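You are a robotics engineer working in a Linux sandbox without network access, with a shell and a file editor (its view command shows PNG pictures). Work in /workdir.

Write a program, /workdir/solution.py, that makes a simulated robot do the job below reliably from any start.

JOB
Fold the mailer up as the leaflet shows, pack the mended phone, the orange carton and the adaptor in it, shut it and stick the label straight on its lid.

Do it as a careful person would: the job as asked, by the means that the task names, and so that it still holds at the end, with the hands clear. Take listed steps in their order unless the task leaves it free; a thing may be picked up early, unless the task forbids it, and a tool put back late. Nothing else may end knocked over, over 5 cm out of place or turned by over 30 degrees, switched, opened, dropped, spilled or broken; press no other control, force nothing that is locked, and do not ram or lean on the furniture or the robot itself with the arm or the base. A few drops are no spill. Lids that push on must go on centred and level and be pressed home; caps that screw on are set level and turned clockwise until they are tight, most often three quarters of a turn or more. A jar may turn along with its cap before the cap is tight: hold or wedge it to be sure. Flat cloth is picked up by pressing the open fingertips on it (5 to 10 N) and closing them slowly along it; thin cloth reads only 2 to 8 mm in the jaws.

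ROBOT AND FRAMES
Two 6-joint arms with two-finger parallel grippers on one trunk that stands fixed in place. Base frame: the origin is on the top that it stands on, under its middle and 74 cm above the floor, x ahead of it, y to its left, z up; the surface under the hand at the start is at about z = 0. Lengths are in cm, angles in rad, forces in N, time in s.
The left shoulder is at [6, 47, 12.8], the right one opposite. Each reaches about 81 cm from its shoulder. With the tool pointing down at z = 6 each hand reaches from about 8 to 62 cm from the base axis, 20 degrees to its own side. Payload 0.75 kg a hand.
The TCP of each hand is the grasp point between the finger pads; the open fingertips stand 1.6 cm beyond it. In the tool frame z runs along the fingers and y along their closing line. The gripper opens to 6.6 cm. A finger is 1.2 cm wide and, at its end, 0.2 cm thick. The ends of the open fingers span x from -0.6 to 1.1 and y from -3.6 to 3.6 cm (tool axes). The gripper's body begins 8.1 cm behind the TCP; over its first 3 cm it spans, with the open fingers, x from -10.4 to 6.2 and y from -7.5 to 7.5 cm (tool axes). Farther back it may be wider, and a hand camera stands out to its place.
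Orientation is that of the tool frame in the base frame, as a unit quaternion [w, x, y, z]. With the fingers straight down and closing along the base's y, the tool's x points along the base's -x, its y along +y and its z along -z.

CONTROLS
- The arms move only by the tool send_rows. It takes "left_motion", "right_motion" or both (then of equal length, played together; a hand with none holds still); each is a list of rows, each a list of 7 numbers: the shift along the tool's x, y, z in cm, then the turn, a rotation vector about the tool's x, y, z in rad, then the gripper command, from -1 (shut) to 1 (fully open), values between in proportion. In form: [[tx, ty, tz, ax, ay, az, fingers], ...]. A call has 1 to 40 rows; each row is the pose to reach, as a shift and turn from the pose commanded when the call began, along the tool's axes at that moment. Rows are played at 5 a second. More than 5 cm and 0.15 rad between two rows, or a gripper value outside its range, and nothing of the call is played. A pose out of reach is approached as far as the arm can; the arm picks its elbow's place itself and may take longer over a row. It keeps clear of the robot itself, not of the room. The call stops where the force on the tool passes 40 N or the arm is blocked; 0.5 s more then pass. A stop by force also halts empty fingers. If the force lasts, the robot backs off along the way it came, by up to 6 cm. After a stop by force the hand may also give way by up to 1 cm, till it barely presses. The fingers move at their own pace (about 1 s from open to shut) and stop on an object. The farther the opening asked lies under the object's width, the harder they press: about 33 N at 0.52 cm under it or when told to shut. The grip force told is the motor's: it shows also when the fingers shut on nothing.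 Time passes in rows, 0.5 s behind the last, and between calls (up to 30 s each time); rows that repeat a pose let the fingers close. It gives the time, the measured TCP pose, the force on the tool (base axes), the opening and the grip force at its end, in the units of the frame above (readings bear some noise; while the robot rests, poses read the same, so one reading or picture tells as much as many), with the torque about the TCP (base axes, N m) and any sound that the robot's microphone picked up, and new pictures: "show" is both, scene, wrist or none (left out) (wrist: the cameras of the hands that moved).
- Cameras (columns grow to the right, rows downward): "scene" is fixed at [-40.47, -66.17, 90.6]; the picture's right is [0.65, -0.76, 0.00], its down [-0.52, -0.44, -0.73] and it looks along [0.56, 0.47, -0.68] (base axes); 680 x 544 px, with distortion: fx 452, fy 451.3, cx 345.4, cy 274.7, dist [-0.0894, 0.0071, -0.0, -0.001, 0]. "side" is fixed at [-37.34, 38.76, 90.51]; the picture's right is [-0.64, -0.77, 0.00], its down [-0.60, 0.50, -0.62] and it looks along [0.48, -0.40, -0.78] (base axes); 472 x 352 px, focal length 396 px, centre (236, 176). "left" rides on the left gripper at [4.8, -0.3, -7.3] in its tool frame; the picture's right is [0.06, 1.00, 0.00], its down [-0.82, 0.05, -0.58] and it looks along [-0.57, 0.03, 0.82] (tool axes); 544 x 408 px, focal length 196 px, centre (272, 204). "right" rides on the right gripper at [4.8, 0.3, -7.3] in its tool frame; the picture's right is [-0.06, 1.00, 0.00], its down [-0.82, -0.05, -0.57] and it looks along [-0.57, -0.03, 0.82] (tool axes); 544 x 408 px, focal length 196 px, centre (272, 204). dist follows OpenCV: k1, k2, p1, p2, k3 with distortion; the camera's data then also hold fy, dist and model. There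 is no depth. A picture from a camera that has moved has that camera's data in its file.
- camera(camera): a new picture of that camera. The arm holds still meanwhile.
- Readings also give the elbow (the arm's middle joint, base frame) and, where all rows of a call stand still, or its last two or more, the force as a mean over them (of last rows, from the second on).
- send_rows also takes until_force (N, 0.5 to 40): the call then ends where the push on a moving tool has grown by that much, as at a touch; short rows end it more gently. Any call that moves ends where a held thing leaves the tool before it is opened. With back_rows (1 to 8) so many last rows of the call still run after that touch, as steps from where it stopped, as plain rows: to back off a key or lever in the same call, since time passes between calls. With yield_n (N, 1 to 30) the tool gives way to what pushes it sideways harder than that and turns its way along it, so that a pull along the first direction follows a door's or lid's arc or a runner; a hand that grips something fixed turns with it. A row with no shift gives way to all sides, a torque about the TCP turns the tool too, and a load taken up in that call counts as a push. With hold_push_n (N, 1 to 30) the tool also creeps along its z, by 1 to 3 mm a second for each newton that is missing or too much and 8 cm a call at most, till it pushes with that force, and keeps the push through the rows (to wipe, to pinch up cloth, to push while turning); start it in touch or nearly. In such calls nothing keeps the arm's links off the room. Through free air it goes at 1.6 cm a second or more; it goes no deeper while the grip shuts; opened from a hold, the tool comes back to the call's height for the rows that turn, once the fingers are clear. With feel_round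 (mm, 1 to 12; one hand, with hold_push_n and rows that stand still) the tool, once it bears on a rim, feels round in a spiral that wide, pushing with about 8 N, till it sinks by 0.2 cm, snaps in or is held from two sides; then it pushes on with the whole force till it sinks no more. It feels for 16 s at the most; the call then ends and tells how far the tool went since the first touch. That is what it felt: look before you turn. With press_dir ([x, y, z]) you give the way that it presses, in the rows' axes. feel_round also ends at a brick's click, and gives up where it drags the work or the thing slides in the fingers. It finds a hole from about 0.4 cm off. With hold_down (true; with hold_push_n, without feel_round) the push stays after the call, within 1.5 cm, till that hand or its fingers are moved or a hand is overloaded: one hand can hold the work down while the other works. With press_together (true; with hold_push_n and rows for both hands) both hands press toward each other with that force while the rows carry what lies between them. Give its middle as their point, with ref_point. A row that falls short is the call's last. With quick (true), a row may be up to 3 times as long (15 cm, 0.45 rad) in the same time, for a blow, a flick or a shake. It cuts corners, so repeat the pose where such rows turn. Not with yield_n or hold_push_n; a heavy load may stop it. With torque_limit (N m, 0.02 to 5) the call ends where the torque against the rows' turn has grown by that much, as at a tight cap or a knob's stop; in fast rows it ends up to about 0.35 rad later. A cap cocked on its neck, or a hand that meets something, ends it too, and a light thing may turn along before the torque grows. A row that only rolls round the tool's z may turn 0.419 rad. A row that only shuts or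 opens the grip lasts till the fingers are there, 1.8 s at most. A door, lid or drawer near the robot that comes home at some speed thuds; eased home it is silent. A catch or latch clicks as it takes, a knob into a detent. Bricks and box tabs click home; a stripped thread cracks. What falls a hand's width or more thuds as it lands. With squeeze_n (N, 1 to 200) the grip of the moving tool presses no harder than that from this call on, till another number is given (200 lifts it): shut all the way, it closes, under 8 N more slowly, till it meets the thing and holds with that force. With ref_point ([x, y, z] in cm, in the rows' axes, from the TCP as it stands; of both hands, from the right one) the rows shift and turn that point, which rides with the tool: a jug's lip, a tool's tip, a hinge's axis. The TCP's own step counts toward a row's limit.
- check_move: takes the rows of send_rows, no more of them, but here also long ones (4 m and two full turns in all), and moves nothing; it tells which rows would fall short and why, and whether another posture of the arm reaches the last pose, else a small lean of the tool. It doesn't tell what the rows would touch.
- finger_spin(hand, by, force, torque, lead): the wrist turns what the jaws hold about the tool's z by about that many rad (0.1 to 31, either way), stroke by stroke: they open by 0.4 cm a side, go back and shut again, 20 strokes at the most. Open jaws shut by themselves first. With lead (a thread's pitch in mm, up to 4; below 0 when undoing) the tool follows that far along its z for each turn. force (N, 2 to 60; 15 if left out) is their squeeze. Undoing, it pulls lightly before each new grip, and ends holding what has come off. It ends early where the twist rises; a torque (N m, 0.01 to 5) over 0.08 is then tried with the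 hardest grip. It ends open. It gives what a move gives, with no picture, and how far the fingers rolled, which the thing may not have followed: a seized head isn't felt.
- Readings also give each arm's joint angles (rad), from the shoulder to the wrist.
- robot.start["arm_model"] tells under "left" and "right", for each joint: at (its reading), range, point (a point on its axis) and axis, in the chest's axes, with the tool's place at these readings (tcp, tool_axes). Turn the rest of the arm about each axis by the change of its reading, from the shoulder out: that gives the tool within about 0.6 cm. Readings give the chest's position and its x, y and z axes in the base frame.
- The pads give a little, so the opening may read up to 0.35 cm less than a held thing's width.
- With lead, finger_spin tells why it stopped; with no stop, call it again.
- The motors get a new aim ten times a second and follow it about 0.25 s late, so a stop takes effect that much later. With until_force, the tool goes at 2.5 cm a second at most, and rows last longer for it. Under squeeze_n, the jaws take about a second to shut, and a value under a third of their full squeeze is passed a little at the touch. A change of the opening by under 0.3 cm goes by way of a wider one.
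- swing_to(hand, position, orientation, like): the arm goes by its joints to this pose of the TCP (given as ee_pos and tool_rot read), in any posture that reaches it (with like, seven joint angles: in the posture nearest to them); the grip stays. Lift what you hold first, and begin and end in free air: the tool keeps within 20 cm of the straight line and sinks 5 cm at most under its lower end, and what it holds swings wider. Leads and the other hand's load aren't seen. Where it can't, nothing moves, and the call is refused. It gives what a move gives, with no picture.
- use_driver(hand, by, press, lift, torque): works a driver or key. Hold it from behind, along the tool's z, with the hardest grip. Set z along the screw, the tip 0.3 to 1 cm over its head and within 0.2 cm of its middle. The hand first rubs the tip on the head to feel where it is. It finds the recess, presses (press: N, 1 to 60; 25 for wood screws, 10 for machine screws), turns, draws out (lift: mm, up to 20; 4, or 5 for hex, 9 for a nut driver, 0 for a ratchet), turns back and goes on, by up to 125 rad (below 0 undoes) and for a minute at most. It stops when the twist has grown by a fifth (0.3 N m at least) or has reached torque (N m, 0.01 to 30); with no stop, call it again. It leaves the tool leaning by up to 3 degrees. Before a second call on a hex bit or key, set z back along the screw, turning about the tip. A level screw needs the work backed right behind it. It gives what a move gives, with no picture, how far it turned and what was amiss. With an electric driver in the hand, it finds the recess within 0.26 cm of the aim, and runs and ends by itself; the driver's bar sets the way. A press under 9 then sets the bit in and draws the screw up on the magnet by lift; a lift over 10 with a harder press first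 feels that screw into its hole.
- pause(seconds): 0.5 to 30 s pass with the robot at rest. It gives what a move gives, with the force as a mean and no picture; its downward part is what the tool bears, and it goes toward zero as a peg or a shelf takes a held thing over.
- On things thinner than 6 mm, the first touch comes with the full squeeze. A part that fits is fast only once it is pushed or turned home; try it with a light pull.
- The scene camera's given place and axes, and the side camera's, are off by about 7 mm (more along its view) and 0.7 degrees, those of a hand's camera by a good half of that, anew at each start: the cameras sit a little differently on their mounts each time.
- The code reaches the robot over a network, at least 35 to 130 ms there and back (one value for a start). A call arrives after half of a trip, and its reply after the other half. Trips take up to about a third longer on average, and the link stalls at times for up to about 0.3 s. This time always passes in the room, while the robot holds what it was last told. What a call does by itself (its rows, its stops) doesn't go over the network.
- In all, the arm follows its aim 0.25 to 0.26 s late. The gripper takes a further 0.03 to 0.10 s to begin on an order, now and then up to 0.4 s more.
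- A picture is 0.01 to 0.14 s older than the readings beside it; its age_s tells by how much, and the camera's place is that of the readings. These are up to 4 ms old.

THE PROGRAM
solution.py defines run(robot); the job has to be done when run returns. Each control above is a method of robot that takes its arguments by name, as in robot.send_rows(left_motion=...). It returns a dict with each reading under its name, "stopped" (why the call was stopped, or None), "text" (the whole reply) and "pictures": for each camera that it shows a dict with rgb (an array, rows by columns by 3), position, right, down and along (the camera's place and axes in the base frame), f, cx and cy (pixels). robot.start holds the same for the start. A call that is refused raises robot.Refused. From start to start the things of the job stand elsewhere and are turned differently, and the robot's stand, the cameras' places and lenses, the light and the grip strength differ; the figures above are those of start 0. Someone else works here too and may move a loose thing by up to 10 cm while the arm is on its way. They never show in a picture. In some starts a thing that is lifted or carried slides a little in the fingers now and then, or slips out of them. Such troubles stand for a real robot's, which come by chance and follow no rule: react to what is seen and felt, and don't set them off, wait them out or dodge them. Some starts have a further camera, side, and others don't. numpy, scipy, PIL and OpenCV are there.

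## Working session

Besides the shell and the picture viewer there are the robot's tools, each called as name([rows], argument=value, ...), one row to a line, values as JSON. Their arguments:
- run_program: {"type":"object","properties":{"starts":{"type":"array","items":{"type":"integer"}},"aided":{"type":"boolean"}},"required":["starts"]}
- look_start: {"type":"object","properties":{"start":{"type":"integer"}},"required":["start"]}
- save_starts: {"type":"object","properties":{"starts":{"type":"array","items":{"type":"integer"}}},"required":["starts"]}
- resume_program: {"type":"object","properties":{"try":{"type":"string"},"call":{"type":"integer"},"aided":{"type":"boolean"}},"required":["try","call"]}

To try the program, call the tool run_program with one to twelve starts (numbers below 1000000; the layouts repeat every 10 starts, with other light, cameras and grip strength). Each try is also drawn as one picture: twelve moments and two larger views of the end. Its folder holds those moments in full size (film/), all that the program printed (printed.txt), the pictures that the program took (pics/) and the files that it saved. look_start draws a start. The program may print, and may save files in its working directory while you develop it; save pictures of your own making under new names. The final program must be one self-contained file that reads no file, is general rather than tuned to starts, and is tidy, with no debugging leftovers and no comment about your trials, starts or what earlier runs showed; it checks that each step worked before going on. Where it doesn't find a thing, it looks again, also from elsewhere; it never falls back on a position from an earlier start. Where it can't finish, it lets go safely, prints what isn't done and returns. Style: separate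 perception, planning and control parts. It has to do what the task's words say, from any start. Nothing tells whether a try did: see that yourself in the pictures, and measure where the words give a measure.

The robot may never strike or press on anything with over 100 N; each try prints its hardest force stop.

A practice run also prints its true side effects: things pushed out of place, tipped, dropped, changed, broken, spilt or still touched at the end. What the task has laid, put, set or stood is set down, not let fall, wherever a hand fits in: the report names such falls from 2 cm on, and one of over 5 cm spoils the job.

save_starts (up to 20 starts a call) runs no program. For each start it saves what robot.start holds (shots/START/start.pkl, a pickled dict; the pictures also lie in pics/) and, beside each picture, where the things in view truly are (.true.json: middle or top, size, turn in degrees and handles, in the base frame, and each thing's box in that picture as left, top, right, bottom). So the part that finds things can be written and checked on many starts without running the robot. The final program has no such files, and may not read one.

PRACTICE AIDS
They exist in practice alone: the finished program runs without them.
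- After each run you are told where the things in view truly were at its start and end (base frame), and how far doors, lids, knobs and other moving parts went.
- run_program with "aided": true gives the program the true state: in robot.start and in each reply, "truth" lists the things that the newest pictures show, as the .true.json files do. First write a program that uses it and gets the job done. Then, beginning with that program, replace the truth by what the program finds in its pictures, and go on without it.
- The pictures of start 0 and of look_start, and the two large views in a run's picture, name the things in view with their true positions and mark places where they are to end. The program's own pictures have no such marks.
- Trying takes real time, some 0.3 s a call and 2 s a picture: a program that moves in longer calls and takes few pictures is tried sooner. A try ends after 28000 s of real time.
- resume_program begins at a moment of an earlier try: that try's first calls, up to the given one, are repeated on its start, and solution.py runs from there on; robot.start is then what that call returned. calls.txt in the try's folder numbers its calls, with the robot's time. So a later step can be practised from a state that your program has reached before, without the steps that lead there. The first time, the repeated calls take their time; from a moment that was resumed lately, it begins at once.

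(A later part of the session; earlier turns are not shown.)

```bash
cd /workdir; cat src/50_job.py
```

```text
# =============================================================================
# The job
# =============================================================================

BASE_FRAME = Pose()
TROUBLES = (Failed, ValueError, cv2.error)  # a fit can break down on a picture that shows nothing of use


class Worker:
    """Looks, moves and holds, with what is known of the table kept up to date."""

    def __init__(self, robot):
        self.rig = Rig(robot)
        self.left, self.right = self.rig.hands["left"], self.rig.hands["right"]
        self.mailer, self.blocks, self.label = Mailer(), {}, None
        self.holder, self.views = None, {}

    # -- looking --

    def look_all(self):
        self.views = {view.name: view for view in self.rig.look_all()}
        return list(self.views.values())

    def observe(self, **expected):
        """Updates the mailer's pose and shape; `expected` are the angles that the last move should have left."""
        before = self.mailer.pose
        self.mailer.track(self.look_all(), expected)
        if not self.mailer.is_near(before, 3.5, 10):
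            raise Failed("the mailer is not where it was")

    def angle(self, panel):
        return self.mailer.angles.get(panel, 0.0)

    # -- moving --

    def other(self, hand):
        return self.left if hand is self.right else self.right

    def room(self, hand, but=None):
        return Room({name: block for name, block in self.blocks.items() if name != but},
                    self.mailer.pose, self.mailer.angles, [self.other(hand).balls()])

    def go(self, hand, *waypoints, speed=8.0, frame=None):
        """Straight through waypoints, which are in the mailer's frame unless another is given."""
        frame = frame or self.mailer.pose
        self.rig.play({hand: hand.line([(frame @ pose, gap) for pose, gap in waypoints], speed)})

    def travel(self, hand, waypoint, frame=None, but=None):
        """Through free air, round whatever is in the way."""
        tip, gap = (frame or self.mailer.pose) @ waypoint[0], waypoint[1]
        joints = posture(hand.model, tip)
        route = joints is not None and plan_route(hand.model, hand.wanted, joints, max(gap, hand.opening),
                                                  self.room(hand, but), hand.load)
        if not route:
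            raise Failed(f"the {hand.name} hand has no way to {tip.p.round(1)}")
        self.rig.play({hand: hand.through(route, gap, 22)})
        if np.linalg.norm(hand.tip.p - tip.p) > 0.6:
            self.rig.swing(hand, tip)

    def stay(self, hand, gap=None, push=None, rows=2):
        """Changes the opening or the force with which the hand pushes, without moving it."""
        hand.push = hand.push if push is None else push
        self.go(hand, *[(hand.goal, hand.gap if gap is None else gap)] * rows, frame=BASE_FRAME)

    def draw_back(self, hand, distance, rise=0.0):
        """Stops pushing, rises a little and backs away along the fingers."""
        hand.push = np.zeros(3)
        start = raised((hand.goal, hand.gap), rise)
        self.go(hand, start, backed(start, distance), speed=12, frame=BASE_FRAME)

    def park(self, hand):
        pose, gap = hand.moves.parked()
        self.travel(hand, (pose, 0 if len(hand.load) else gap), BASE_FRAME)

    # -- holding the mailer --

    def press(self, hand, waypoint, force=12):
        """Sets the fingertips on a spot and keeps pushing down."""
        pose, gap = waypoint
        corner = np.abs(pose.R[2, :2]) @ (FINGER_HALF_WIDTH, FINGER_END + gap / 2)
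        self.travel(hand, backed(raised(waypoint, 1.8 + self.angle("base") / 4), 1.8))
        self.go(hand, raised(waypoint, corner + 0.5), speed=15)
        self.go(hand, raised(waypoint, corner - 0.15), speed=3)
        self.stay(hand, push=-force * EZ)

    def hold_wall(self, hand):
        """This hand pinches the front wall and holds it upright; then the other one lets go."""
        if self.holder is hand and not hand.pinches_card():
            self.let_go_of_wall()
        if self.holder is not hand:
            angle = self.angle("front")
            self.travel(hand, hand.moves.round_front_wall(angle, 9, 3))
            self.go(hand, hand.moves.round_front_wall(angle, gap=3))
            self.stay(hand, gap=0, rows=3)
            if not hand.pinches_card():
                raise Failed("the front wall is not in the fingers")
            self.let_go_of_wall()
            self.holder = hand
        self.lean_wall(87)

    def lean_wall(self, angle, force=10):
        self.holder.push = self.mailer.pose.R @ vec(3 * (angle > 90), 0, -force)
        self.go(self.holder, *[self.holder.moves.round_front_wall(angle)] * 2)

    def let_go_of_wall(self):
        hand, self.holder = self.holder, None
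        if hand:
            self.stay(hand, push=np.zeros(3), rows=1)
            self.stay(hand, gap=3, rows=1)
            self.draw_back(hand, 4.5)

    def stand_back(self, keep_hold):
        """Takes the hands away from the work after something went wrong."""
        for hand in sorted(self.rig.hands.values(), key=lambda hand: hand is self.holder):
            if hand is self.holder and keep_hold and hand.pinches_card():
                continue
            if hand is self.holder:
                self.holder = None
            gap = hand.gap if len(hand.load) else max(hand.gap, hand.opening + 1)
            for move in (partial(self.stay, hand, gap, np.zeros(3)), partial(self.draw_back, hand, 5, 0.5),
                         partial(self.park, hand)):
                try:
                    move()
                except Failed as trouble:
                    print(f"While standing back: {trouble}.")


class Job(Worker):
    """The steps of the job."""

    def __init__(self, robot):
        super().__init__(robot)
        self.phases = work_phases()
        self.phase = self.place = self.carried = self.feeder_edge = None
        self.packed, self.clicked = set(), set()
        self.lid_home = self.label_taken = self.label_laid = False

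    def steps(self):
        """(title, action, check) in the order of the work."""
        left, right, angle = self.left, self.right, self.angle

        def side(hand):
            s = hand.moves.suffix
            return [(f"turn the {hand.name} {wall} ear in", partial(self.fold_ear, hand, wall),
                     lambda name=wall + "ear" + s: angle(name) > 80) for wall in ("back", "front")] + [
                (f"roll the {hand.name} side over", partial(self.roll_side, hand),
                 lambda: hand in self.clicked and angle("outer" + s) > 80)]

        def wing(hand):
            return (f"fold the {hand.name} wing", partial(self.fold_wing, hand),
                    lambda: angle("wing" + hand.moves.suffix) > 85)

        def item(name):
            return f"pack the {name}", partial(self.pack, name), lambda: name in self.packed

        def place(phase, move):
            return (f"bring the mailer to its place for the {phase}", partial(move, phase),
                    lambda: self.phase == phase and self.mailer.is_near(self.place, 1.8, 5))

        return [("find the mailer and the things", self.survey, lambda: len(self.blocks) == 4),
                place("walls", self.drag_blank),
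                ("lift the front edge", self.lift_front_edge, lambda: angle("back") > 8 or angle("front") > 15, 6),
                ("crease the front wall", self.crease_front_wall, lambda: angle("front") > 15),
                ("fold the back wall", self.fold_back_wall, lambda: angle("back") > 60),
                ("fold the front wall", self.fold_front_wall, lambda: angle("front") > 60),
                ("prop the back wall", self.prop_back_wall, lambda: angle("backearR") < -35),
                *side(left), place("second side", partial(self.shift_mailer, left)), *side(right),
                wing(right), wing(left),
                ("fold the tuck flap", self.fold_tuck, lambda: angle("tuck") > 49),
                place("packing", partial(self.shift_mailer, right)),
                *map(item, ITEMS),
                ("shut the lid", self.shut_lid, lambda: self.lid_home and angle("back") + angle("lid") > 162),
                ("take the label", self.take_label, lambda: self.label_taken),
                ("lay the label on the lid", self.lay_label, lambda: self.label_laid),
                ("stick the label down, straight", self.press_label, self.label_sits, 2)]

    def attempt(self, title, step, done, tries=4):
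        """Does a step until its check passes."""
        for attempt in range(tries):
            try:
                self.keep_in_place()
                step()
                if done():
                    return
                print(f"{title}: not yet as it should be.")
            except TROUBLES as trouble:
                print(f"{title}: {trouble}.")
            if self.carried and not self.has_grip_on(self.carried):
                self.left.load, self.carried = NO_LOAD, None
            self.stand_back(keep_hold=attempt < 2)
            if self.mailer.pose:
                self.mailer.search(self.look_all())
            if done():
                return
        raise Failed(f"{tries} tries did not do it")

    def finish(self):
        """Sets down whatever is still held, and takes the hands away."""
        try:
            if self.carried:
                taken = np.c_[self.mailer.edges(), np.ones(len(EDGE_POINTS))]
                self.set_down(free_spot(self.left, self.carried, taken, self.room(self.left)))
            if len(self.right.load):
                at = self.right.moves.with_label
                self.travel(self.right, at(-1, 7, 42), self.label)
                self.right.load = NO_LOAD
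                self.go(self.right, at(-1, 1, 42), at(-1, 1, 42, 3), speed=3, frame=self.label)
        except Failed as trouble:
            print(f"While setting down: {trouble}.")
        self.stand_back(keep_hold=False)

    # -- finding things --

    def survey(self):
        for hand in self.rig.hands.values():
            self.rig.swing(hand, hand.moves.parked()[0])
        if self.mailer.pose is None:
            self.calibrate()
        self.find_label()
        self.find_items(list(ITEMS))

    def calibrate(self):
        """Finds the flat blank, and uses it to measure the errors of the arms and the cameras."""
        for hand in self.rig.hands.values():
            hand.model.values = np.zeros(len(ArmModel.SPREAD))
        blank = find_blank(self.look_all()) or next(filter(None, map(find_blank, self.lookout_views(self.right))), None)
        if blank is None:
            raise Failed("the flat mailer is nowhere to be seen")
        calibration = Calibration({name: hand.model for name, hand in self.rig.hands.items()}, blank)
        for hand in self.rig.hands.values():
            centre = Pose((np.clip(blank.p[0], 18, 26), hand.side * np.clip(hand.side * blank.p[1], -6, 10), 0))
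            views = []
            for waypoint in hand.moves.over_blank():
                shifts = (centre.shifted(k * hand.moves.outward) for k in range(0, 30, 2))
                self.go(hand, waypoint, speed=20, frame=next(
                    (frame for frame in shifts if posture(hand.model, frame @ waypoint[0]) is not None), centre))
                views.append(self.rig.look(hand.name))
            self.go(hand, raised((hand.goal, hand.gap), 10), hand.moves.parked(), speed=20, frame=BASE_FRAME)
            if not calibration.add_hand(hand.name, views):
                raise Failed(f"the {hand.name} camera's pictures do not fit the blank")
        for name in self.rig.fixed_cameras:
            self.rig.fixed_cameras[name] = calibration.fixed_camera(self.rig.look(name))
        self.mailer.pose = calibration.blank

    def lookout_views(self, hand):
        """Pictures from ever more places."""
        views = [self.rig.look(name) for name in self.rig.fixed_cameras]
        for waypoint in hand.moves.lookouts():
            self.travel(hand, waypoint, BASE_FRAME)
            views.append(self.rig.look(hand.name))
            yield views

    def find_items(self, names):
        for views in self.lookout_views(self.left):
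            found = {name: locate_item(name, views, self.mailer) for name in names}
            self.blocks.update({name: block for name, block in found.items() if block})
            names = [name for name in names if not found[name]]
            if not names:
                return
        raise Failed(f"the {names[0]} is nowhere to be seen")

    def block(self, name):
        if name not in self.blocks:
            self.find_items([name])
        return self.blocks[name]

    def find_label(self):
        for views in self.lookout_views(self.right):
            if self.note_label(locate_label(views)):
                return
        raise Failed("the label is nowhere to be seen")

    def note_label(self, label):
        """Until the label has been touched, it also tells where its feeder is."""
        self.label = label or self.label
        if label and self.feeder_edge is None:
            middle = label @ vec(FEEDER_BEHIND_LABEL - OVERHANG / 2, 0, 0)
            self.blocks["feeder"] = Block.standing(*middle[:2], label.yaw, FEEDER + (OVERHANG, 0, 0))
        return label

    # -- bringing the mailer to where it is worked on --

    def keep_in_place(self):
        """Brings the mailer back if it has been pushed far off."""
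        if self.phase and not self.mailer.is_near(self.place, 4, 12) and not self.lid_home:
            if self.angle("back") < 35 and self.angle("front") < 45:
                self.drag_blank(self.phase)
            elif self.angle("front") > 55 and not self.carried:
                self.shift_mailer(self.holder or self.right, self.phase)

    def drag_blank(self, phase):
        """Clears the way, and draws the flat blank along with a hand in the notch on either side."""
        fixed = Room({"feeder": self.blocks["feeder"]})
        places = {name: choose_place(self.rig.hands, each, fixed) for name, each in self.phases.items()}
        self.phase, self.place = phase, places[phase]
        route = slide_route(self.mailer.pose, places[phase], {}, fixed)
        dragging = {"left": [self.left.moves.in_notch()]}
        taken = np.vstack([swept_balls(places[name], *each[1:]) for name, each in self.phases.items()]
                          + [swept_balls(pose, {}, dragging) for pose in [self.mailer.pose] + route])
        for name in sorted(ITEMS, key=lambda name: name != self.carried):
            if name == self.carried or self.block(name).gap_to(taken) < 1.5:
                spot = free_spot(self.left, name, taken, self.room(self.left, but=name))
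                self.pick(name)
                self.set_down(spot)
        hands = self.rig.hands.values()
        leans = {hand: next((lean for lean in (0, 10, 20, 30) if within_reach(
            hand, self.mailer.pose @ hand.moves.in_notch(0, 5, lean)[0], 0, fixed)), 40) for hand in hands}
        for hand in hands:
< truncated lines 311-453 >
...ngle("outer" + s), self.angle("inner" + s)
        if outer > 80 and inner > 80:
            self.travel(hand, backed(moves.astride_side(*SIDE_PRESS, 3.6), 7))
        elif inner > 30:
            self.travel(hand, backed(moves.regaining_side(outer), 8))
            self.lean_wall(89, 16)
            self.observe()
            outer = self.angle("outer" + s)
            self.go(hand, backed(moves.regaining_side(outer), 6),
                    *map(moves.regaining_side, np.linspace(outer, 90, 5)), speed=5)
            self.curl_side(hand, SIDE_DOWN[2:])
        else:
            if outer < 25:
                self.get_under_side(hand)
            else:
                self.travel(hand, moves.raising_side(outer - 15, *look_up(SIDE_UP, outer - 15)))
            self.raise_side(hand, [row for row in SIDE_UP if row[0] > outer - 15])
            self.curl_side(hand, SIDE_DOWN)
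        self.press_tabs(hand)

    def get_under_side(self, hand):
        """The other hand lifts the front. A slide to the right meanwhile swings the propping ear out further."""
        moves, holder = hand.moves, self.other(hand)
        slide = vec(-0.5, -1.5, 0) * (not self.clicked)
        self.travel(hand, moves.under_side(26.5, 4))
        self.stay(holder, push=np.zeros(3), rows=1)
        grip = (self.mailer.pose.inv() @ holder.tip).shifted(slide)
        self.go(holder, (grip.shifted((0.4, 0, 3.2)), 0))
        self.mailer.pose = self.mailer.pose @ Pose(slide)
        self.go(hand, moves.under_side(26, 0.3), moves.under_side(24, 0.3))
        self.go(holder, (grip.shifted(-slide), 0))
        self.stay(holder, push=-10 * EZ)
        self.observe()

    def raise_side(self, hand, rows):
        moves, s = hand.moves, hand.moves.suffix
        lean = 88 if self.clicked else 95
        self.lean_wall(lean)
        self.observe(front=min(lean, 92))
        self.go(hand, *[moves.raising_side(*row) for row in rows])
        self.go(hand, *[moves.curling_side(*row) for row in SIDE_OVER], speed=6)
        self.lean_wall(89, 16)
        self.observe(**{"front": 87, "outer" + s: 90, "top" + s: 47, "inner" + s: 11})

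    def curl_side(self, hand, rows):
        moves, s = hand.moves, hand.moves.suffix
        self.go(hand, *[moves.curling_side(*row) for row in rows], moves.astride_side(-1.2, 2.5, 5, 3.6),
                moves.astride_side(*SIDE_PRESS, 3.6), speed=5)
        self.observe(**{"outer" + s: 90, "top" + s: 85, "inner" + s: 62})

    def press_tabs(self, hand):
        """A hard squeeze brings the inner wall's tabs over their slots, a light one keeps them there,
        and the gripper's body presses them in."""
        s, clicks = hand.moves.suffix, self.rig.clicks
        for further in (0, 0.5, 1):
            astride = partial(hand.moves.astride_side, SIDE_PRESS[0] + further, *SIDE_PRESS[1:])
            self.go(hand, astride(2.2), opened(astride(0.9), 0), speed=3)
            self.stay(hand, rows=3)
            self.stay(hand, gap=0.8)
            self.go(hand, raised((hand.goal, 0.8), -0.7), speed=3, frame=BASE_FRAME)
            hand.push_depth = 10
            with suppress(Failed):  # the force's reading may pass its limit just as the tabs go in
                for force in (12, 17, 22):
                    if self.rig.clicks < clicks + 2:
                        self.stay(hand, push=-force * EZ, rows=3)
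            hand.push_depth = 0
            self.stay(hand, 3, np.zeros(3))
            if self.rig.clicks > clicks:
                self.clicked.add(hand)
            if hand in self.clicked:
                break
            self.lean_wall(89, 16)
            self.rig.swing(hand, self.mailer.pose @ astride(3)[0].shifted(0.5 * EZ))
            self.observe()
        self.draw_back(hand, 9, 1)
        if hand in self.clicked:
            self.observe(**{"top" + s: 86, "inner" + s: 93})
            if self.angle("outer" + s) > 80:
                self.mailer.lock(**{"outer" + s: 90, "top" + s: 86, "inner" + s: 93,
                                    "frontear" + s: 90, "backear" + s: 90})

    def fold_wing(self, hand):
        name, wing = "wing" + hand.moves.suffix, hand.moves.behind_wing
        self.hold_wall(self.other(hand))
        self.lean_wall(90)
        first = wing(self.angle(name) - 28, self.angle("lid") + self.angle("back") - 86)
        self.travel(hand, first)
        self.go(hand, *map(wing, np.arange(min(self.angle(name) - 20, 100), 115, 9)), speed=2.5)
        self.go(hand, *map(wing, np.linspace(120, 176, 7)), wing(176, -13), speed=6)
        self.rig.wait(1)
        self.go(hand, *[wing(angle, 0) for angle in np.linspace(176, 65, 7)], speed=12)
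        self.draw_back(hand, 3)
        self.observe(**{name: 97})

    def fold_tuck(self):
        hand, round_tuck = self.left, self.left.moves.round_tuck
        self.hold_wall(self.right)
        self.travel(hand, backed(round_tuck(self.angle("lid"), self.angle("tuck"), 4), 5))
        self.observe()
        lid, tuck = self.angle("lid") + self.angle("back") - 85, self.angle("tuck")
        self.go(hand, round_tuck(lid, tuck, 4))
        self.stay(hand, gap=0, rows=3)
        self.go(hand, *[round_tuck(*row) for row in np.linspace((lid, tuck), (-5, 114), 9)])
        self.go(hand, *[round_tuck(*row) for row in np.linspace((-5, 114), (-2, 62), 5)], round_tuck(-2, 62, 4),
                backed(round_tuck(-2, 62, 4), 5))
        self.observe(tuck=59)

    # -- packing --

    def come_over(self, name):
        """Comes down over a thing by stages, with a look at each. Gives the grasp, or None to start afresh."""
        hand = self.left
        grasp = grasp_for(hand, self.block(name), self.room(hand, but=name))
        if grasp is None:
            self.nudge(name)
            return None
        self.travel(hand, (grasp.shifted(6 * EZ), FULL_OPENING), BASE_FRAME)
        for height in (6, 2.6):
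            self.go(hand, (grasp.shifted(height * EZ), FULL_OPENING), frame=BASE_FRAME)
            seen = locate_item(name, [self.rig.look(hand.name)], self.mailer, self.blocks.pop(name))
            if seen:
                self.blocks[name] = seen
            grasp = seen and grasp_for(hand, seen, self.room(hand, but=name))
            if not grasp or np.linalg.norm(grasp.minus(hand.goal)[[0, 1, 5]] * (1, 1, 5)) > 1.5:
                self.draw_back(hand, 6 - height)
                return None
        return grasp

    def pick(self, name):
        hand = self.left
        if self.carried:
            return
        grasp = next(filter(None, (self.come_over(name) for _ in range(6))), None)
        if grasp is None:
            raise Failed(f"the hand finds no way to take the {name}")
        self.go(hand, *[(grasp.shifted(height * EZ), FULL_OPENING) for height in (2.6, 0)], speed=3.5, frame=BASE_FRAME)
        self.stay(hand, gap=0, rows=3)
        if not self.has_grip_on(name):
            raise Failed(f"the {name} is not in the fingers, which closed to {hand.opening} cm")
        self.carried, block = name, self.blocks.pop(name)
        hand.load = Block(hand.tip.inv() @ block.pose, block.size).balls()
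        self.go(hand, (grasp.shifted(4 * EZ), 0), frame=BASE_FRAME)

    def has_grip_on(self, name):
        return abs(self.left.opening - ITEMS[name][1] + 0.15) < 0.5

    def carry(self, waypoint, frame=None):
        self.travel(self.left, waypoint, frame)
        if not self.has_grip_on(self.carried):
            raise Failed(f"the {self.carried} has slipped in the fingers")

    def nudge(self, name):
        """Slides a thing out from where the hand cannot take it."""
        hand = self.left
        slide = slide_for(hand, self.blocks[name], self.room(hand, but=name))
        if slide is None:
            self.find_items([name])
            raise Failed(f"there is no room to get at the {name}")
        start, gap, shift = slide
        end = start.shifted(shift if gap else shift - unit(shift))
        self.travel(hand, (start.shifted(9 * EZ), gap), BASE_FRAME)
        self.go(hand, (start.shifted(3 * EZ), gap), frame=BASE_FRAME)
        self.go(hand, (start, gap), *[(start, 0)] * 2, (start.shifted(shift), 0), speed=4, frame=BASE_FRAME)
        self.go(hand, (end, gap), (end, gap), (end.shifted(8 * EZ), gap), frame=BASE_FRAME)
        self.find_items([name])

    def release(self, gap):
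        self.left.load, self.carried = NO_LOAD, None
        self.stay(self.left, gap=gap, rows=3)

    def set_down(self, spot):
        hand, name = self.left, self.carried
        tip = grasp_for(hand, spot, self.room(hand))
        self.carry((tip.shifted(4 * EZ), 0), BASE_FRAME)
        self.go(hand, (tip.shifted(0.8 * EZ), 0), frame=BASE_FRAME)
        self.go(hand, (tip.shifted(-0.1 * EZ), 0), speed=3, frame=BASE_FRAME)
        self.release(FULL_OPENING)
        self.blocks[name] = spot
        self.draw_back(hand, 6)

    def pack(self, name):
        hand, way = self.left, partial(self.left.moves.packing, name)
        self.let_go_of_wall()
        if not self.packed:
            self.park(self.right)
        if name not in self.blocks and not self.carried:
            self.travel(hand, (way(0), 3))
            if self.see_packed(name) or self.mailer.is_under(*self.block(name).pose.p[:2]):
                self.packed.add(name)
                self.blocks.pop(name, None)
                return
        self.pick(name)
        self.carry((way(0), 0))
        self.observe()
        self.go(hand, (way(1), 0), (way(2), 0), speed=6)
        self.go(hand, (way(3), 0), speed=3)
        gap = hand.opening + 0.65
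        self.release(gap)
        self.go(hand, (way(3).shifted(2 * EZ), gap), speed=5)
        self.go(hand, (way(1), 3), (way(0), 3))
        self.see_packed(name)

    def see_packed(self, name):
        self.observe()
        if lies_in_box(name, self.views["left"], self.mailer):
            self.packed.add(name)
        return name in self.packed

    # -- shutting and labelling --

    def shut_lid(self):
        """The open fingers straddle the crease of lid and tuck flap, and lead the flap in behind the front wall."""
        hand, moves = self.left, self.left.moves
        first = moves.astride_lid(180 - self.angle("back") - self.angle("lid"), self.angle("tuck"), *LID_DOWN[0][2:])
        self.travel(hand, opened(backed(first, 4), 6))
        self.observe()
        self.go(hand, first, speed=6)
        rows = [row for a, b in zip(LID_DOWN, LID_DOWN[1:]) for row in np.linspace(a, b, 4)[1:]]
        self.go(hand, *[moves.astride_lid(*row) for row in rows], speed=6)
        self.go(hand, *[moves.on_lid(*row) for row in LID_HOME], speed=5)
        self.stay(hand, push=-12 * EZ, rows=3)
        self.lid_home = hand.tip.p[2] < LID_TOP + 0.9
        self.draw_back(hand, 8, 2)
        self.observe(back=90, lid=90, tuck=88)

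    def take_label(self):
        """The front finger flips the label's overhanging end up, and the fingers pinch it."""
        hand = self.right
        at = partial(hand.moves.with_label, elevation=78)
        self.mailer.lock(back=91, lid=90, tuck=88, wingL=90, wingR=90, base=0)
        self.travel(hand, at(-5.2, 5, gap=FULL_OPENING), self.label)
        if not self.note_label(locate_label([self.rig.look(hand.name)], self.label)):
            self.find_label()
            raise Failed("the label is not where it was")
        if self.feeder_edge is None:
            self.feeder_edge = self.label @ vec(OVERHANG - LABEL[0] / 2, 0, 0)
        overhang = (self.label.inv() @ self.feeder_edge)[0] + LABEL[0] / 2
        self.go(hand, at(-5.3, 3, gap=FULL_OPENING), at(-5.1, -1.15, gap=FULL_OPENING), speed=4, frame=self.label)
        for angle in range(0, 76, 15):
            x, z = -4.1 + overhang * (1 - cosd(angle)), overhang * sind(angle) - 1.15
            self.go(hand, *[at(x, z, gap=FULL_OPENING)] * 3, speed=2, frame=self.label)
        self.go(hand, *[at(x, z, gap=gap) for gap in (3, 1, 0, 0, 0)], speed=2, frame=self.label)
        self.go(hand, *[at(x, z) for x, z in ((-1.6, 3), (-1, 5), (1, 7), (2, 10), (2, 14))], speed=3, frame=self.label)
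        if locate_label([self.rig.look(hand.name)], self.label) is None:
            hand.load, self.label_taken = ball_row((0, 0, 1), (0, 0, 6), 3, 4), True

    def lay_label(self):
        """Lays the far end on the lid first; the other hand dabs it down while this one lets go."""
        hand, helper = self.right, self.left
        self.park(helper)
        self.travel(hand, hand.moves.with_label(-1.6, LID_TOP + 8, 42))
        views = []
        for waypoint in helper.moves.over_held_label():
            self.travel(helper, waypoint)
            views.append(self.rig.look(helper.name))
            held = len(views) > 1 and locate_held_label(views, hand.tip)
            if held:
                break
        else:
            raise Failed("the label is not to be seen in the fingers")
        self.observe()
        free, askew = held

        def at(angle, back=0.0, rise=0.0, gap=0):
            pose, _ = hand.moves.with_label(LID_MIDDLE + LABEL[0] / 2 - free * cosd(angle) - back,
                                            LID_TOP + max(free * sind(angle), 0.7) + rise, 42, gap)
            return pose @ askew.inv(), gap

        self.go(helper, helper.moves.dabbing(4, 2, 7))
        self.go(hand, at(42, rise=1), speed=3)
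        hand.load, self.label_laid = NO_LOAD, True
        self.go(hand, *map(at, (42, 36, 25, 12, 5)), speed=3)
        self.dab(3, 0)
        out = LABEL[0] - free
        self.go(hand, at(5, gap=2), at(5, gap=2), at(5, out, gap=2), at(5, out + 1, 0.2, 2),
                at(5, out + 3.5, 1.3, 2), speed=3)
        self.go(hand, at(5, out + 3.5, 7, 2))
        self.park(hand)
        self.draw_back(helper, 0, 1.5)

    def press_label(self):
        self.travel(self.left, self.left.moves.dabbing(0, 0, 1.5))
        for u, v in ((0, 0), (-3.3, 2), (-3.3, -2), (0.5, -2), (3.8, -2), (3.8, 2), (0.5, 2)):
            self.dab(u, v)
        self.draw_back(self.left, 8, 2)
        self.stay(self.left, gap=FULL_OPENING)
        self.observe()

    def label_sits(self):
        label = locate_stuck_label(list(self.views.values()), self.mailer.pose @ Pose((LID_MIDDLE, 0, LID_TOP)))
        return bool(label) and abs(label.yaw) < 8 and abs(label.p[0]) < 1.6 and abs(label.p[1]) < 3

    def dab(self, u, v):
        hand, moves = self.left, self.left.moves
        hand.push = np.zeros(3)
        self.go(hand, raised((self.mailer.pose.inv() @ hand.goal, 0), 1.2), moves.dabbing(u, v, 1.5))
        self.go(hand, moves.dabbing(u, v, 0.25), speed=3)
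        self.stay(hand, push=-8 * EZ)


def run(robot):
    job = Job(robot)
    steps = job.steps()
    for number, step in enumerate(steps):
        try:
            job.attempt(*step)
        except TROUBLES as trouble:
            print(f"Given up, as {trouble}. Not done: {'; '.join(title for title, *_ in steps[number:])}.")
            break
    else:
        print("The mailer is folded, packed, shut and labelled.")
    job.finish()
```

```bash
cd /workdir; cat src/00_head.py src/35_moves.py
```

```text
"""Fold a roll-end mailer, pack three things in it, shut it and label it.

The file has six parts: geometry, models, perception, planning, control and the job.
Lengths are in cm, forces in N, panel angles in degrees, joint angles in rad.
"""
import re
from contextlib import suppress
from functools import cached_property, partial
from itertools import product

import cv2
import numpy as np
from scipy.ndimage import map_coordinates
from scipy.optimize import least_squares
from scipy.spatial.distance import cdist
from scipy.spatial.transform import Rotation


class Failed(Exception):
    """A step could not be done."""


# =============================================================================
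# Geometry
# =============================================================================

EX, EY, EZ = np.eye(3)


def vec(*values):
    return np.array(values, float)


def unit(v):
    v = np.asarray(v, float)
    return v / np.linalg.norm(v)


def expm(rotvec):
    """Rotation matrix of a rotation vector."""
    angle = np.sqrt(rotvec @ rotvec)
    if angle < 1e-12:
        return np.eye(3)
    x, y, z = rotvec / angle
    k = np.array([[0, -z, y], [z, 0, -x], [-y, x, 0]])
    return np.eye(3) + np.sin(angle) * k + (1 - np.cos(angle)) * k @ k


def logm(matrix):
    """Rotation vector of a rotation matrix."""
    return Rotation.from_matrix(matrix).as_rotvec()


def turn(axis, degrees):
    return expm(unit(axis) * np.radians(degrees))


def sind(degrees):
    return np.sin(np.radians(degrees))


def cosd(degrees):
    return np.cos(np.radians(degrees))


def heading(v):
    return np.degrees(np.arctan2(v[1], v[0]))


def wrap(degrees, period=360.0):
    return (degrees + period / 2) % period - period / 2


class Pose:
    """A rigid transform: rotation R, then shift p."""

    def __init__(self, p=(0, 0, 0), R=np.eye(3)):
        self.p, self.R = np.array(p, float), np.array(R, float)

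    def __matmul__(self, other):
        if isinstance(other, Pose):
            return Pose(self.p + self.R @ other.p, self.R @ other.R)
        return np.asarray(other, float) @ self.R.T + self.p

    def inv(self):
        return Pose(-self.R.T @ self.p, self.R.T)

    def shifted(self, shift):
        return Pose(self.p + shift, self.R)

    def nudged(self, delta):
        """Shifted by delta[:3] and turned about its own origin by delta[3:]."""
        return Pose(self.p + delta[:3], expm(delta[3:]) @ self.R)

    def minus(self, other):
        """The nudge that takes the other pose to this one."""
        return np.r_[self.p - other.p, logm(self.R @ other.R.T)]

    @property
    def yaw(self):
        return heading(self.R[:, 0])


def flat_pose(x, y, yaw, z=0.0):
    return Pose((x, y, z), turn(EZ, yaw))


def hinge(point, axis, degrees):
    """The transform that turns about a line."""
    rot = turn(axis, degrees)
    return Pose(point - rot @ np.asarray(point, float), rot)


def jacobian(function, x, step=1e-5):
    value = function(x)
    return value, np.array([(function(x + d) - value) / step for d in np.eye(len(x)) * step]).T



# ---- the hands' paths, in the mailer's frame ----

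def look_up(table, x):
    """The other columns of a table at a value of its first."""
    first, *others = np.array(table, float).T
    return [np.interp(x, first, column) for column in others]


def finger_at(point, axes, gap, towards):
    """The waypoint (tip pose, opening) that puts the finger on the side `towards` at a point."""
    return Pose(point, axes) @ Pose((0, -np.sign(axes[:, 1] @ towards) * gap / 2, 0)), gap


def backed(waypoint, distance):
    return waypoint[0] @ Pose((0, 0, -distance)), waypoint[1]


def raised(waypoint, height):
    return waypoint[0].shifted(height * EZ), waypoint[1]


def opened(waypoint, gap):
    return waypoint[0], gap


SHUT_FINGER_EDGES = np.array([(x, s * y, -depth) for depth in np.arange(0, 8, 0.1) for s in (1, -1)
                              for x in (-0.5 - 0.31 * depth, 0.5 + 0.24 * depth)
                              for y in (0.073 * depth, 0.23 + 0.34 * depth)])


def stick_behind(angles, panels, u, v, axes):
    """The waypoint at which the shut fingers just touch the back of level panels, their tip behind a point."""
    pose = panel_poses(angles)[panels[0]]
    points = SHUT_FINGER_EDGES @ (pose.R.T @ axes).T + (u, v, 0)
    behind = np.any([beside_panel(name, points) == 0 for name in panels], axis=0)
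    return Pose(pose @ vec(u, v, -points[behind, 2].max()), axes), 0


# A stance is (azimuth, tilt, camera): see Moves.stance.
# (back wall's angle, distance from its crease, v, azimuth, tilt)
BACK_WALL_UP = [(25, 13.9, 14, 90, 56), (38, 13.9, 13.8, 80, 62), (52, 13.5, 13.3, 65, 72), (70, 12, 12, 55, 72),
                (85, 9, 8, 55, 62), (100, 6, 5, 55, 52), (115, 6, 4, 52, 48), (130, 6, 3, 50, 45),
                (145, 6, 3, 45, 42), (160, 6, 3, 45, 42), (170, 6, 3, 45, 42)]
BACK_WALL_RELEASE = [(150, 6, 4, 50, 45), (130, 6, 4, 50, 45), (110, 6, 4, 50, 45), (90, 6, 4, 50, 45),
                     (65, 6, 6, 60, 62)]
# Strokes of (ear's angle, stance). The lid is in the way of a back ear, so that takes two.
EAR_STROKES = {"front": [[(-15, 150, 25, -60), (15, 140, 22, -60), (45, 120, 22, -30), (75, 100, 22, 0),
                          (105, 100, 22, 0), (135, 80, 20, 0), (170, 60, 22, 0)]],
               "back": [[(-15, 65, 52, 120), (20, 72, 52, 125), (105, 80, 52, 150)],
                        [(35, 165, 40, 10), (90, 165, 33, 0), (170, 168, 33, 0)]]}
# (outer wall's angle, angle of the two further creases, distance from the base, tilt, camera)
SIDE_UP = [(10, 0, 13.7, 30, 30), (25, 4, 13.2, 30, 30), (45, 6, 12.8, 32, 30), (60, 8, 12.6, 35, 30),
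           (75, 10, 12.5, 35, 30), (90, 12, 12.5, 35, 25)]
# (inner wall's angle to the base, distance from its crease, tilt, camera, opening, outer (1) or inner (-1) finger)
SIDE_OVER = [(125, 4.6, 35, 20, 4, 1), (140, 4.5, 37, 18, 4, 1), (148, 4.5, 38, 18, 2, 1), (151, 4.4, 34, 18, 0, 1),
             (152, 4.3, 24, 15, 0, -1), (153, 4.2, 23, 15, 3, -1), (154, 4, 24, 15, 6.6, -1)]
SIDE_DOWN = [(161, 4, 31, 15, 6.3, -1), (170, 4, 32, 15, 5.9, -1), (190, 4, 28, 12, 5.7, -1),
             (210, 4, 20, 8, 4.9, -1), (230, 4.2, 12, 4, 3.8, -1)]
SIDE_PRESS = (3, 3.2, 42)  # u, z, lean
# (wing's angle, lid's angle, u and v in the flat blank, stance)
WING_STROKE = [(-15, 8, 17.6, 13.8, 45, 50, 170), (15, 10, 17.6, 13.8, 50, 50, 170), (45, 16, 17.8, 13.9, 65, 35, 155),
               (75, 18, 18, 13.9, 85, 27, 150), (105, 12, 18.3, 13.8, 120, 27, 125), (135, 0, 18.3, 13.8, 140, 27, 120),
               (155, -8, 18.3, 13.8, 150, 35, 120), (176, -8, 18.3, 13.8, 165, 45, 120)]
# For each thing its v in the box, and the way (u, z, lean) of the middle of its underside.
WAYS_IN = {"phone": (1.5, [(-1.3, 9, 22), (0.3, 5.5, 19), (3.1, 2.2, 18), (3.4, 1.15, 18)]),
           "carton": (4, [(-1.5, 9, 22), (-1.1, 5.5, 10), (-1.5, 2.8, -2), (-1.9, 0.8, -4)]),
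           "adaptor": (-4, [(-1.5, 9, 22), (-1.1, 5.5, 10), (-1.3, 2.8, -2), (-1.6, 0.5, -4)])}
GRASP_HEIGHT = 0.5
# (lid's angle from shut, tuck flap's angle, the fingers' distances from their crease on lid and flap, tilt)
LID_DOWN = [(99, 59, 1.5, 4.2, 40), (92, 88, 2, 4.3, 40), (70, 100, 3, 4.3, 35), (45, 110, 4, 4.2, 25),
            (33, 110, 4, 4, 20), (22, 100, 4, 3.3, 15)]
# (lid's angle from shut, distance from the flap's crease, lean, tilt)
LID_HOME = [(15, 3.5, 15, 10), (8, 3, 8, 5), (0, 3, 0, 0)]
LID_TOP, LID_MIDDLE = 7.15, 0.2


class Moves:
    """Waypoints for one hand. The figures are the left hand's; for the right hand they are mirrored."""

    def __init__(self, side):
        self.side, self.suffix = side, "L" if side > 0 else "R"
        self.mirror, self.outward = vec(1, side, 1), side * EY

    def stance(self, azimuth, tilt, camera):
        """Tool axes: the hand leans by tilt towards azimuth, and its camera looks from the heading `camera`."""
        body = vec(cosd(azimuth) * sind(tilt), sind(azimuth) * sind(tilt), cosd(tilt))
        return tool_axes(-self.mirror * body, self.mirror * vec(cosd(camera), sind(camera), 0))

    def at(self, u, v, z, stance, gap=0):
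        return Pose(self.mirror * (u, v, z), self.stance(*stance)), gap

    def parked(self):
        """In the base frame."""
        return self.at(26, 30, 27, (0, 0, 135), FULL_OPENING)

    def over_blank(self):
        """Varied poses from which the hand's camera sees the blank, in base axes from its middle."""
        return [self.at(4, 4, 20, (0, 0, 180), FULL_OPENING), self.at(4, 12, 12, (160, 30, 117), FULL_OPENING),
                self.at(12, 4, 15, (0, 0, 59), FULL_OPENING), self.at(6, 12, 11, (29, 32, 31), FULL_OPENING),
                self.at(8, -4, 13, (90, 31, 180), FULL_OPENING)]

    def lookouts(self):
        """Poses, in the base frame, from which the hand's camera looks down on its side of the table."""
        return [self.at(x, y, 22, (azimuth, 25, azimuth + 180), FULL_OPENING)
                for x, y, azimuth in ((22, 29, -50), (27, 42, -15), (10, 22, -80), (30, 15, -50))]

    def in_notch(self, slack=0.0, z=0.0, lean=0):
        """Shut fingers in the notch between a back ear and a wing. Leaning to the front, they reach farther."""
        return Pose(self.mirror * (13.8 + slack / 4, 12.3 + slack, z), turn(EY, -lean) @ self.stance(90, -7, 0)), 0

    # -- holding --

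    def on_back_wall(self):
        return self.at(8.9, -3.5, CARD, (85, 35, 170))

    def on_base(self):
        return self.at(0, -2, CARD, (70, 35, 136))

    def on_base_from_front(self, aside):
        return self.at(-3.3, 4, CARD, (165 - aside, 42, -aside), 5)

    def on_base_at_back(self):
        return self.at(3, -1, CARD, (100, 30, 0))

    def round_front_wall(self, angle, height=5.3, gap=0):
        pose, _ = self.at(-HALF_DEPTH, 6, CARD / 2 + height, (90, 25, 90))
        return hinge(vec(-HALF_DEPTH, 0, CARD / 2), EY, angle - 90) @ pose, gap

    # -- front and back wall --

    def before_edge(self, distance, z, base_angle=0):
        """One finger before the blank's front edge, which is tipped up about the back crease."""
        edge = hinge(vec(HALF_DEPTH, 0, 0), EY, base_angle) @ (self.mirror * (-13.25, 6, 0))
        return finger_at(edge + (-distance, 0, z), self.stance(180, 8, 90), 5, -EX)

    def at_front(self, u, z):
        axes = turn(EY, -35) @ self.stance(90, 25, 90)
        return finger_at(self.mirror * (u, 7, z), axes, 3, -EX)

    def behind_front_wall(self, angle):
        u, _, z = panel_poses({"front": angle})["front"] @ vec(-HALF_DEPTH - 5.5, 0, -0.05)
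        return self.at_front(u, z)

    def under_wing(self, outside=0.0, z=0.8):
        return self.at(19.8, 14 + outside, z, (90, 52, 90))

    def behind_back_wall(self, angle, distance, v, azimuth, tilt):
        panels = ["back", "backear" + self.suffix, "lid", "wing" + self.suffix]
        return stick_behind({"back": angle}, panels, HALF_DEPTH + distance, self.side * v,
                            self.stance(azimuth, tilt, azimuth))

    # -- ears --

    def round_back_ear(self, wall_angle, ear_angle, gap=0):
        name = "backear" + self.suffix
        pose, _ = self.at(HALF_DEPTH, 13.6, CARD / 2 + 3.8, (90, 40, 90))
        on_ear = panel_poses({"back": 90})["back"].inv() @ pose
        return panel_poses({"back": wall_angle, name: ear_angle})[name] @ on_ear, gap

    def behind_ear(self, wall, stroke, angle, wall_angle=86):
        name = wall + "ear" + self.suffix
        return stick_behind({wall: wall_angle, name: angle}, [name], 9.15 if wall == "back" else -9.15,
                            self.side * 14.3, self.stance(*look_up(stroke, angle)))

    # -- side walls --

    def on_inner_wall(self, outer, top, inner, distance):
        names = [name + self.suffix for name in ("outer", "top", "inner")]
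        wall = panel_poses(dict(zip(names, (outer, top, inner))))[names[2]]
        return wall @ (self.mirror * (-1.2, 18.1 + distance, -0.05))

    def under_side(self, v, z):
        return finger_at(self.mirror * (-1.2, v, z), self.stance(90, 30, 30), 4, self.outward)

    def raising_side(self, outer, bend, distance, tilt, camera):
        axes = turn(EY, -5 * outer / 90) @ self.stance(90, tilt, camera)
        return finger_at(self.on_inner_wall(outer, bend, bend, distance - 7.8), axes, 4, self.outward)

    def curling_side(self, angle, distance, tilt, camera, gap, finger):
        top = min(angle - 102, 92)
        axes = turn(EY, -5) @ self.stance(90, tilt, camera)
        return finger_at(self.on_inner_wall(90, top, angle - 90 - top, distance), axes, gap, finger * self.outward)

    def regaining_side(self, outer):
        """The open fingers round a curled side that has sprung back to this angle."""
        pose, gap = self.curling_side(185, 4, 29, 12, FULL_OPENING, -1)
        return pose.shifted(self.mirror * (0, 4 * cosd(outer), 4 * sind(outer) - 4)), gap

    def astride_side(self, u, z, lean, gap):
        """A finger on either side of the double wall. Leaning far brings the gripper's body down on its ridge."""
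        return finger_at(self.mirror * (u, 10.5, z), turn(EY, -lean) @ self.stance(90, 0, 0), gap, self.outward)

    # -- wings, tuck flap and lid --

    def behind_wing(self, angle, lid_angle=None):
        name = "wing" + self.suffix
        usual, u, v, *stance = look_up(WING_STROKE, angle)
        angles = {"back": 86, "lid": usual if lid_angle is None else lid_angle, name: angle}
        return stick_behind(angles, [name], u, self.side * v, self.stance(*stance))

    def round_tuck(self, lid_angle, tuck_angle, gap=0):
        axes = tool_axes(-EX * cosd(30) - self.outward * sind(30), self.outward)
        return panel_poses({"back": 85, "lid": lid_angle, "tuck": tuck_angle})["tuck"] @ Pose(
            self.mirror * (28.8, 2, CARD / 2), axes), gap

    def astride_lid(self, ajar, tuck_angle, on_lid, on_tuck, tilt):
        """One finger behind the lid and one behind the tuck flap."""
        poses = panel_poses({"back": 86, "lid": 94 - ajar, "tuck": tuck_angle})
        a, b = poses["lid"] @ vec(25.2 - on_lid, 0, 0), poses["tuck"] @ vec(25.2 + on_tuck, 0, 0)
        down = np.cross(EY, unit(a - b))
        down *= -np.sign(down[2])
        axes = tool_axes(down * cosd(tilt) - self.outward * sind(tilt), self.outward)
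        return Pose((a + b) / 2, axes), np.linalg.norm(a - b)

    def on_lid(self, ajar, distance, lean, tilt):
        point = panel_poses({"back": 87, "lid": 93 - ajar})["lid"] @ vec(25.2 - distance, 0, -CARD / 2)
        return finger_at(point, turn(EY, -lean) @ self.stance(90, tilt, 90), FULL_OPENING, EX)

    # -- packing and labelling --

    def packing(self, name, stage):
        """The tip's pose on the way into the box, for a thing that is held as planned."""
        v, way = WAYS_IN[name]
        u, z, lean = way[stage]
        return Pose(self.mirror * (u, v, z), turn(EY, -lean)) @ Pose((0, 0, GRASP_HEIGHT), self.stance(0, 0, 90))

    def with_label(self, x, z, elevation, gap=0):
        """The fingers point along x and down; the rear or lower one is at (x, z)."""
        axes = tool_axes(vec(cosd(elevation), 0, -sind(elevation)), self.outward)
        return finger_at(vec(x, 0, z), axes, gap, -EX)

    def over_held_label(self):
        return [self.at(10, 2, LID_TOP + 7, (0, 0, 15), FULL_OPENING)] + [
            self.dabbing(u, v, height, FULL_OPENING) for u, v, height in ((4, 2.5, 7), (6, 6, 9), (2, 7, 11))]

    def dabbing(self, u, v=0.0, height=0.0, gap=0):
        return self.at(u, v, LID_TOP + height, (60, 30, 150), gap)


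# ---- where the mailer is worked on ----

WALLS_UP = {"front": 87, "back": 85}
LEFT_ROLLED = {**WALLS_UP, "outerL": 90, "topL": 85, "innerL": 95, "frontearL": 90, "backearL": 90}
TRAY = {**LEFT_ROLLED, "outerR": 90, "topR": 85, "innerR": 95, "frontearR": 90, "backearR": 90}


def side_keys(moves):
    """The waypoints of the work on one side that need the most room."""
    return ([moves.behind_ear(wall, stroke, angle) for wall, strokes in EAR_STROKES.items() for stroke in strokes
             for angle in (stroke[0][0], stroke[-1][0])]
            + [moves.under_side(26.5, 0.3), moves.curling_side(*SIDE_OVER[0]), moves.astride_side(*SIDE_PRESS, 3.6)]
            + [moves.raising_side(*row) for row in SIDE_UP[1:5:2]] + [moves.round_front_wall(87, 9, 3)])


def work_phases():
    """For each phase: the mailer's usual place, its shape, and each hand's key waypoints."""
    left, right = Moves(1), Moves(-1)
    walls = {"left": [left.in_notch(), left.on_back_wall(), left.on_base(), left.on_base_at_back(), left.under_wing(3)]
             + [left.behind_back_wall(*row) for row in BACK_WALL_UP[::3]] + side_keys(left),
             "right": [right.in_notch(), right.before_edge(1.5, 0), right.at_front(-15.5, 0.5),
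                       right.behind_front_wall(165), right.on_base_from_front(15), right.round_front_wall(87, 9, 3)]
             + [right.round_back_ear(90, angle, 3) for angle in (0, -50, -102)]}
    second_side = {"left": [left.round_front_wall(87, 9, 3)] + [left.round_tuck(-5, angle) for angle in (0, 116)],
                   "right": side_keys(right)}
    for hand, moves in (("left", left), ("right", right)):
        second_side[hand] += [moves.behind_wing(angle) for angle in (-25, 75, 176)]
    packing = {"left": [(left.packing(name, stage), 6) for name in ITEMS for stage in (0, -1)]
               + [backed(left.astride_lid(*LID_DOWN[0]), 4), left.astride_lid(*LID_DOWN[1]), left.dabbing(3)],
               "right": [right.with_label(-2, LID_TOP + 8, 42), right.with_label(-8, LID_TOP + 2, 42, 2)]}
    return {"walls": (flat_pose(24, -4, 0), {}, walls),
            "second side": (flat_pose(23, 5, 0), LEFT_ROLLED, second_side),
            "packing": (flat_pose(28, 2, 0), TRAY, packing)}


def swept_balls(place, angles, keys):
    """The room that the mailer and the grippers take up in a phase."""
    edges = place @ folded_edges(angles)
    return np.vstack([np.c_[edges, np.full(len(edges), 0.3)]]
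                     + [hand_balls(place @ pose, gap) for waypoints in keys.values() for pose, gap in waypoints])


def choose_place(hands, phase, room):
    """The place nearest to a phase's usual one at which everything has room and is within reach."""
    usual, angles, keys = phase
    balls = swept_balls(Pose(), angles, keys)
    steps = sorted(product(range(-6, 5), range(-8, 13), range(-20, 21, 5)),
                   key=lambda d: d[0] ** 2 + d[1] ** 2 / 2 + d[2] ** 2 / 2)
    for from_things, from_robot in ((1.2, 2.6), (0.8, 2), (0.4, 1.2), (0.4, 0.4)):
        for x, y, yaw in steps:
            place = flat_pose(*usual.p[:2] + (x, y), usual.yaw + yaw)
            gaps = room.gaps(np.c_[place @ balls[:, :3], balls[:, 3]])
            if gaps["robot"] > from_robot and min(gaps[name] for name in room.blocks) > from_things and all(
                    within_reach(hands[name], place @ pose, gap, room) for name in keys for pose, gap in keys[name]):
                return place
    raise Failed("there is no room to work on the mailer")


def clearest(waypoints, frame):
    """The first of these waypoints that is well clear of the robot's own body, or else the clearest."""
    def clearance(waypoint):
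        return min(Room({}).gaps(hand_balls(frame @ waypoint[0], waypoint[1]))["robot"], 2.5)

    return max(waypoints, key=clearance)


def within_reach(hand, tip, gap, room):
    joints = posture(hand.model, tip)
    return (joints is not None and joint_margin(hand.model.chain, joints) > 0.1
            and room.clearance(arm_balls(hand.model, joints, gap), but=["table"]) > 0.3)


def slide_route(start, goal, angles, room):
    """Poses by which the mailer slides over the table past what stands on it."""
    edges = folded_edges(angles)
    balls = np.c_[edges, np.full(len(edges), 0.3)]

    def poses(*corners):
        legs = [(a, b.minus(a)) for a, b in zip(corners, corners[1:])]
        return [a.nudged(d * share) for a, d in legs
                for share in np.linspace(0, 1, int(np.linalg.norm(d * [1, 1, 1, 30, 30, 30])) + 2)[1:]]

    def cost(route):
        gaps = [room.gaps(np.c_[pose @ edges, balls[:, 3]]) for pose in route]
        crowding = [max(1.5 - gap[name], 0) ** 2 * (0.2 if name in KEEP_OUT else 1)
                    for gap in gaps for name in room.blocks]
        return len(route) + 10 * sum(crowding)

    ways = product(*[(a, (a + b) / 2, b) for a, b in zip((*start.p[:2], start.yaw), (*goal.p[:2], goal.yaw))])
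    return min((poses(start, flat_pose(*way), goal) for way in ways), key=cost)


def free_spot(hand, name, taken, room):
    """A place to set a thing aside: clear of the balls `taken`, and easy to pick from again."""
    size, shoulder = ITEMS[name], hand.model.chain.points[0]
    for x, y in sorted(product(range(4, 46, 2), range(20, 58, 2)), key=lambda p: (p[0] - 30) ** 2 + (p[1] - 34) ** 2):
        block = Block.standing(x, y, heading(vec(x, y, 0) - shoulder), size)
        if (block.gap_to(taken) > 2.5 and room.clearance(block.balls(), but=["table"]) > 3
                and grasp_for(hand, block, room, 1.5)):
            return block
    raise Failed(f"there is no free spot for the {name}")


def grasp_for(hand, block, room, needed=0.0):
    """The best tip pose to take a thing across its width from above, or None."""
    options, height = [], block.pose.p[2] - block.size[2] / 2 + GRASP_HEIGHT
    for sign in (1, -1):
        tip = Pose((*block.pose.p[:2], height), tool_axes(-EZ, sign * block.pose.R[:, 0]))
        joints = posture(hand.model, tip)
        if joints is not None and posture(hand.model, tip.shifted(6 * EZ)) is not None:
            clearance = room_for_hand(hand, joints, FULL_OPENING, room)
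            if clearance > needed:
                options.append((min(clearance, 2) + joint_margin(hand.model.chain, joints) - abs(joints[5]) / 4, tip))
    return max(options, key=lambda option: option[0])[1] if options else None


def room_for_hand(hand, joints, gap, room):
    """How clear a hand that points down is of all but the table. The robot keeps it well away from its shoulder."""
    balls = arm_balls(hand.model, joints, gap)
    body = np.delete(balls, CAMERA_BALLS, axis=0)
    return min(room.clearance(balls, but=["table", "robot"]), room.gaps(body)["robot"] - 1.8)


def ways_to_slide(block, out):
    """(tip pose, opening, direction, free play) of the ways to slide a thing; `out` points away from the shoulder.

    The shut fingers push on one of its sides, or the hand leans along it and draws it out by its long sides.
    """
    for axis, sign, lean in product((0, 1), (1, -1), (10, 25)):
        way = sign * block.pose.R[:, axis]
        behind = block.pose.p - way * (block.size[axis] / 2 + 2.1)
        yield Pose((*behind[:2], 0.5), turn(np.cross(EZ, out), lean) @ tool_axes(-EZ, -out)), 0, way, 1.6
    along = block.pose.R[:, 0] * np.copysign(1, block.pose.R[:, 0] @ out)
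    for lean in (25, 40):
        axes = turn(np.cross(EZ, along), lean) @ tool_axes(-EZ, -along)
        yield Pose((*block.pose.p[:2], 0.8), axes), FULL_OPENING, out, 0


def slide_for(hand, block, room):
    """The best (tip pose, opening, shift) to slide a thing to where it can be taken, or None."""
    out, options = unit((block.pose.p - hand.chain.points[0]) * [1, 1, 0]), []
    for (start, gap, way, play), distance in product(ways_to_slide(block, out), (5, 8, 11, 14)):
        shift = (distance + play) * way
        moved = [Block(block.pose.shifted(k * way), block.size) for k in range(2, distance + 1)]
        postures = [posture(hand.model, start.shifted(d)) for d in (9 * EZ, 0 * EZ, shift)]
        if all(joints is not None for joints in postures) and grasp_for(hand, moved[-1], room, 0.7):
            clearance = min([room_for_hand(hand, joints, gap, room) for joints in postures]
                            + [room.clearance(each.balls(), but=["table"]) for each in moved])
            if clearance > -1.2:
                options.append((min(clearance, 1) - distance / 10 - gap / 10, start, gap, shift))
    return max(options, key=lambda option: option[0])[1:] if options else None
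```

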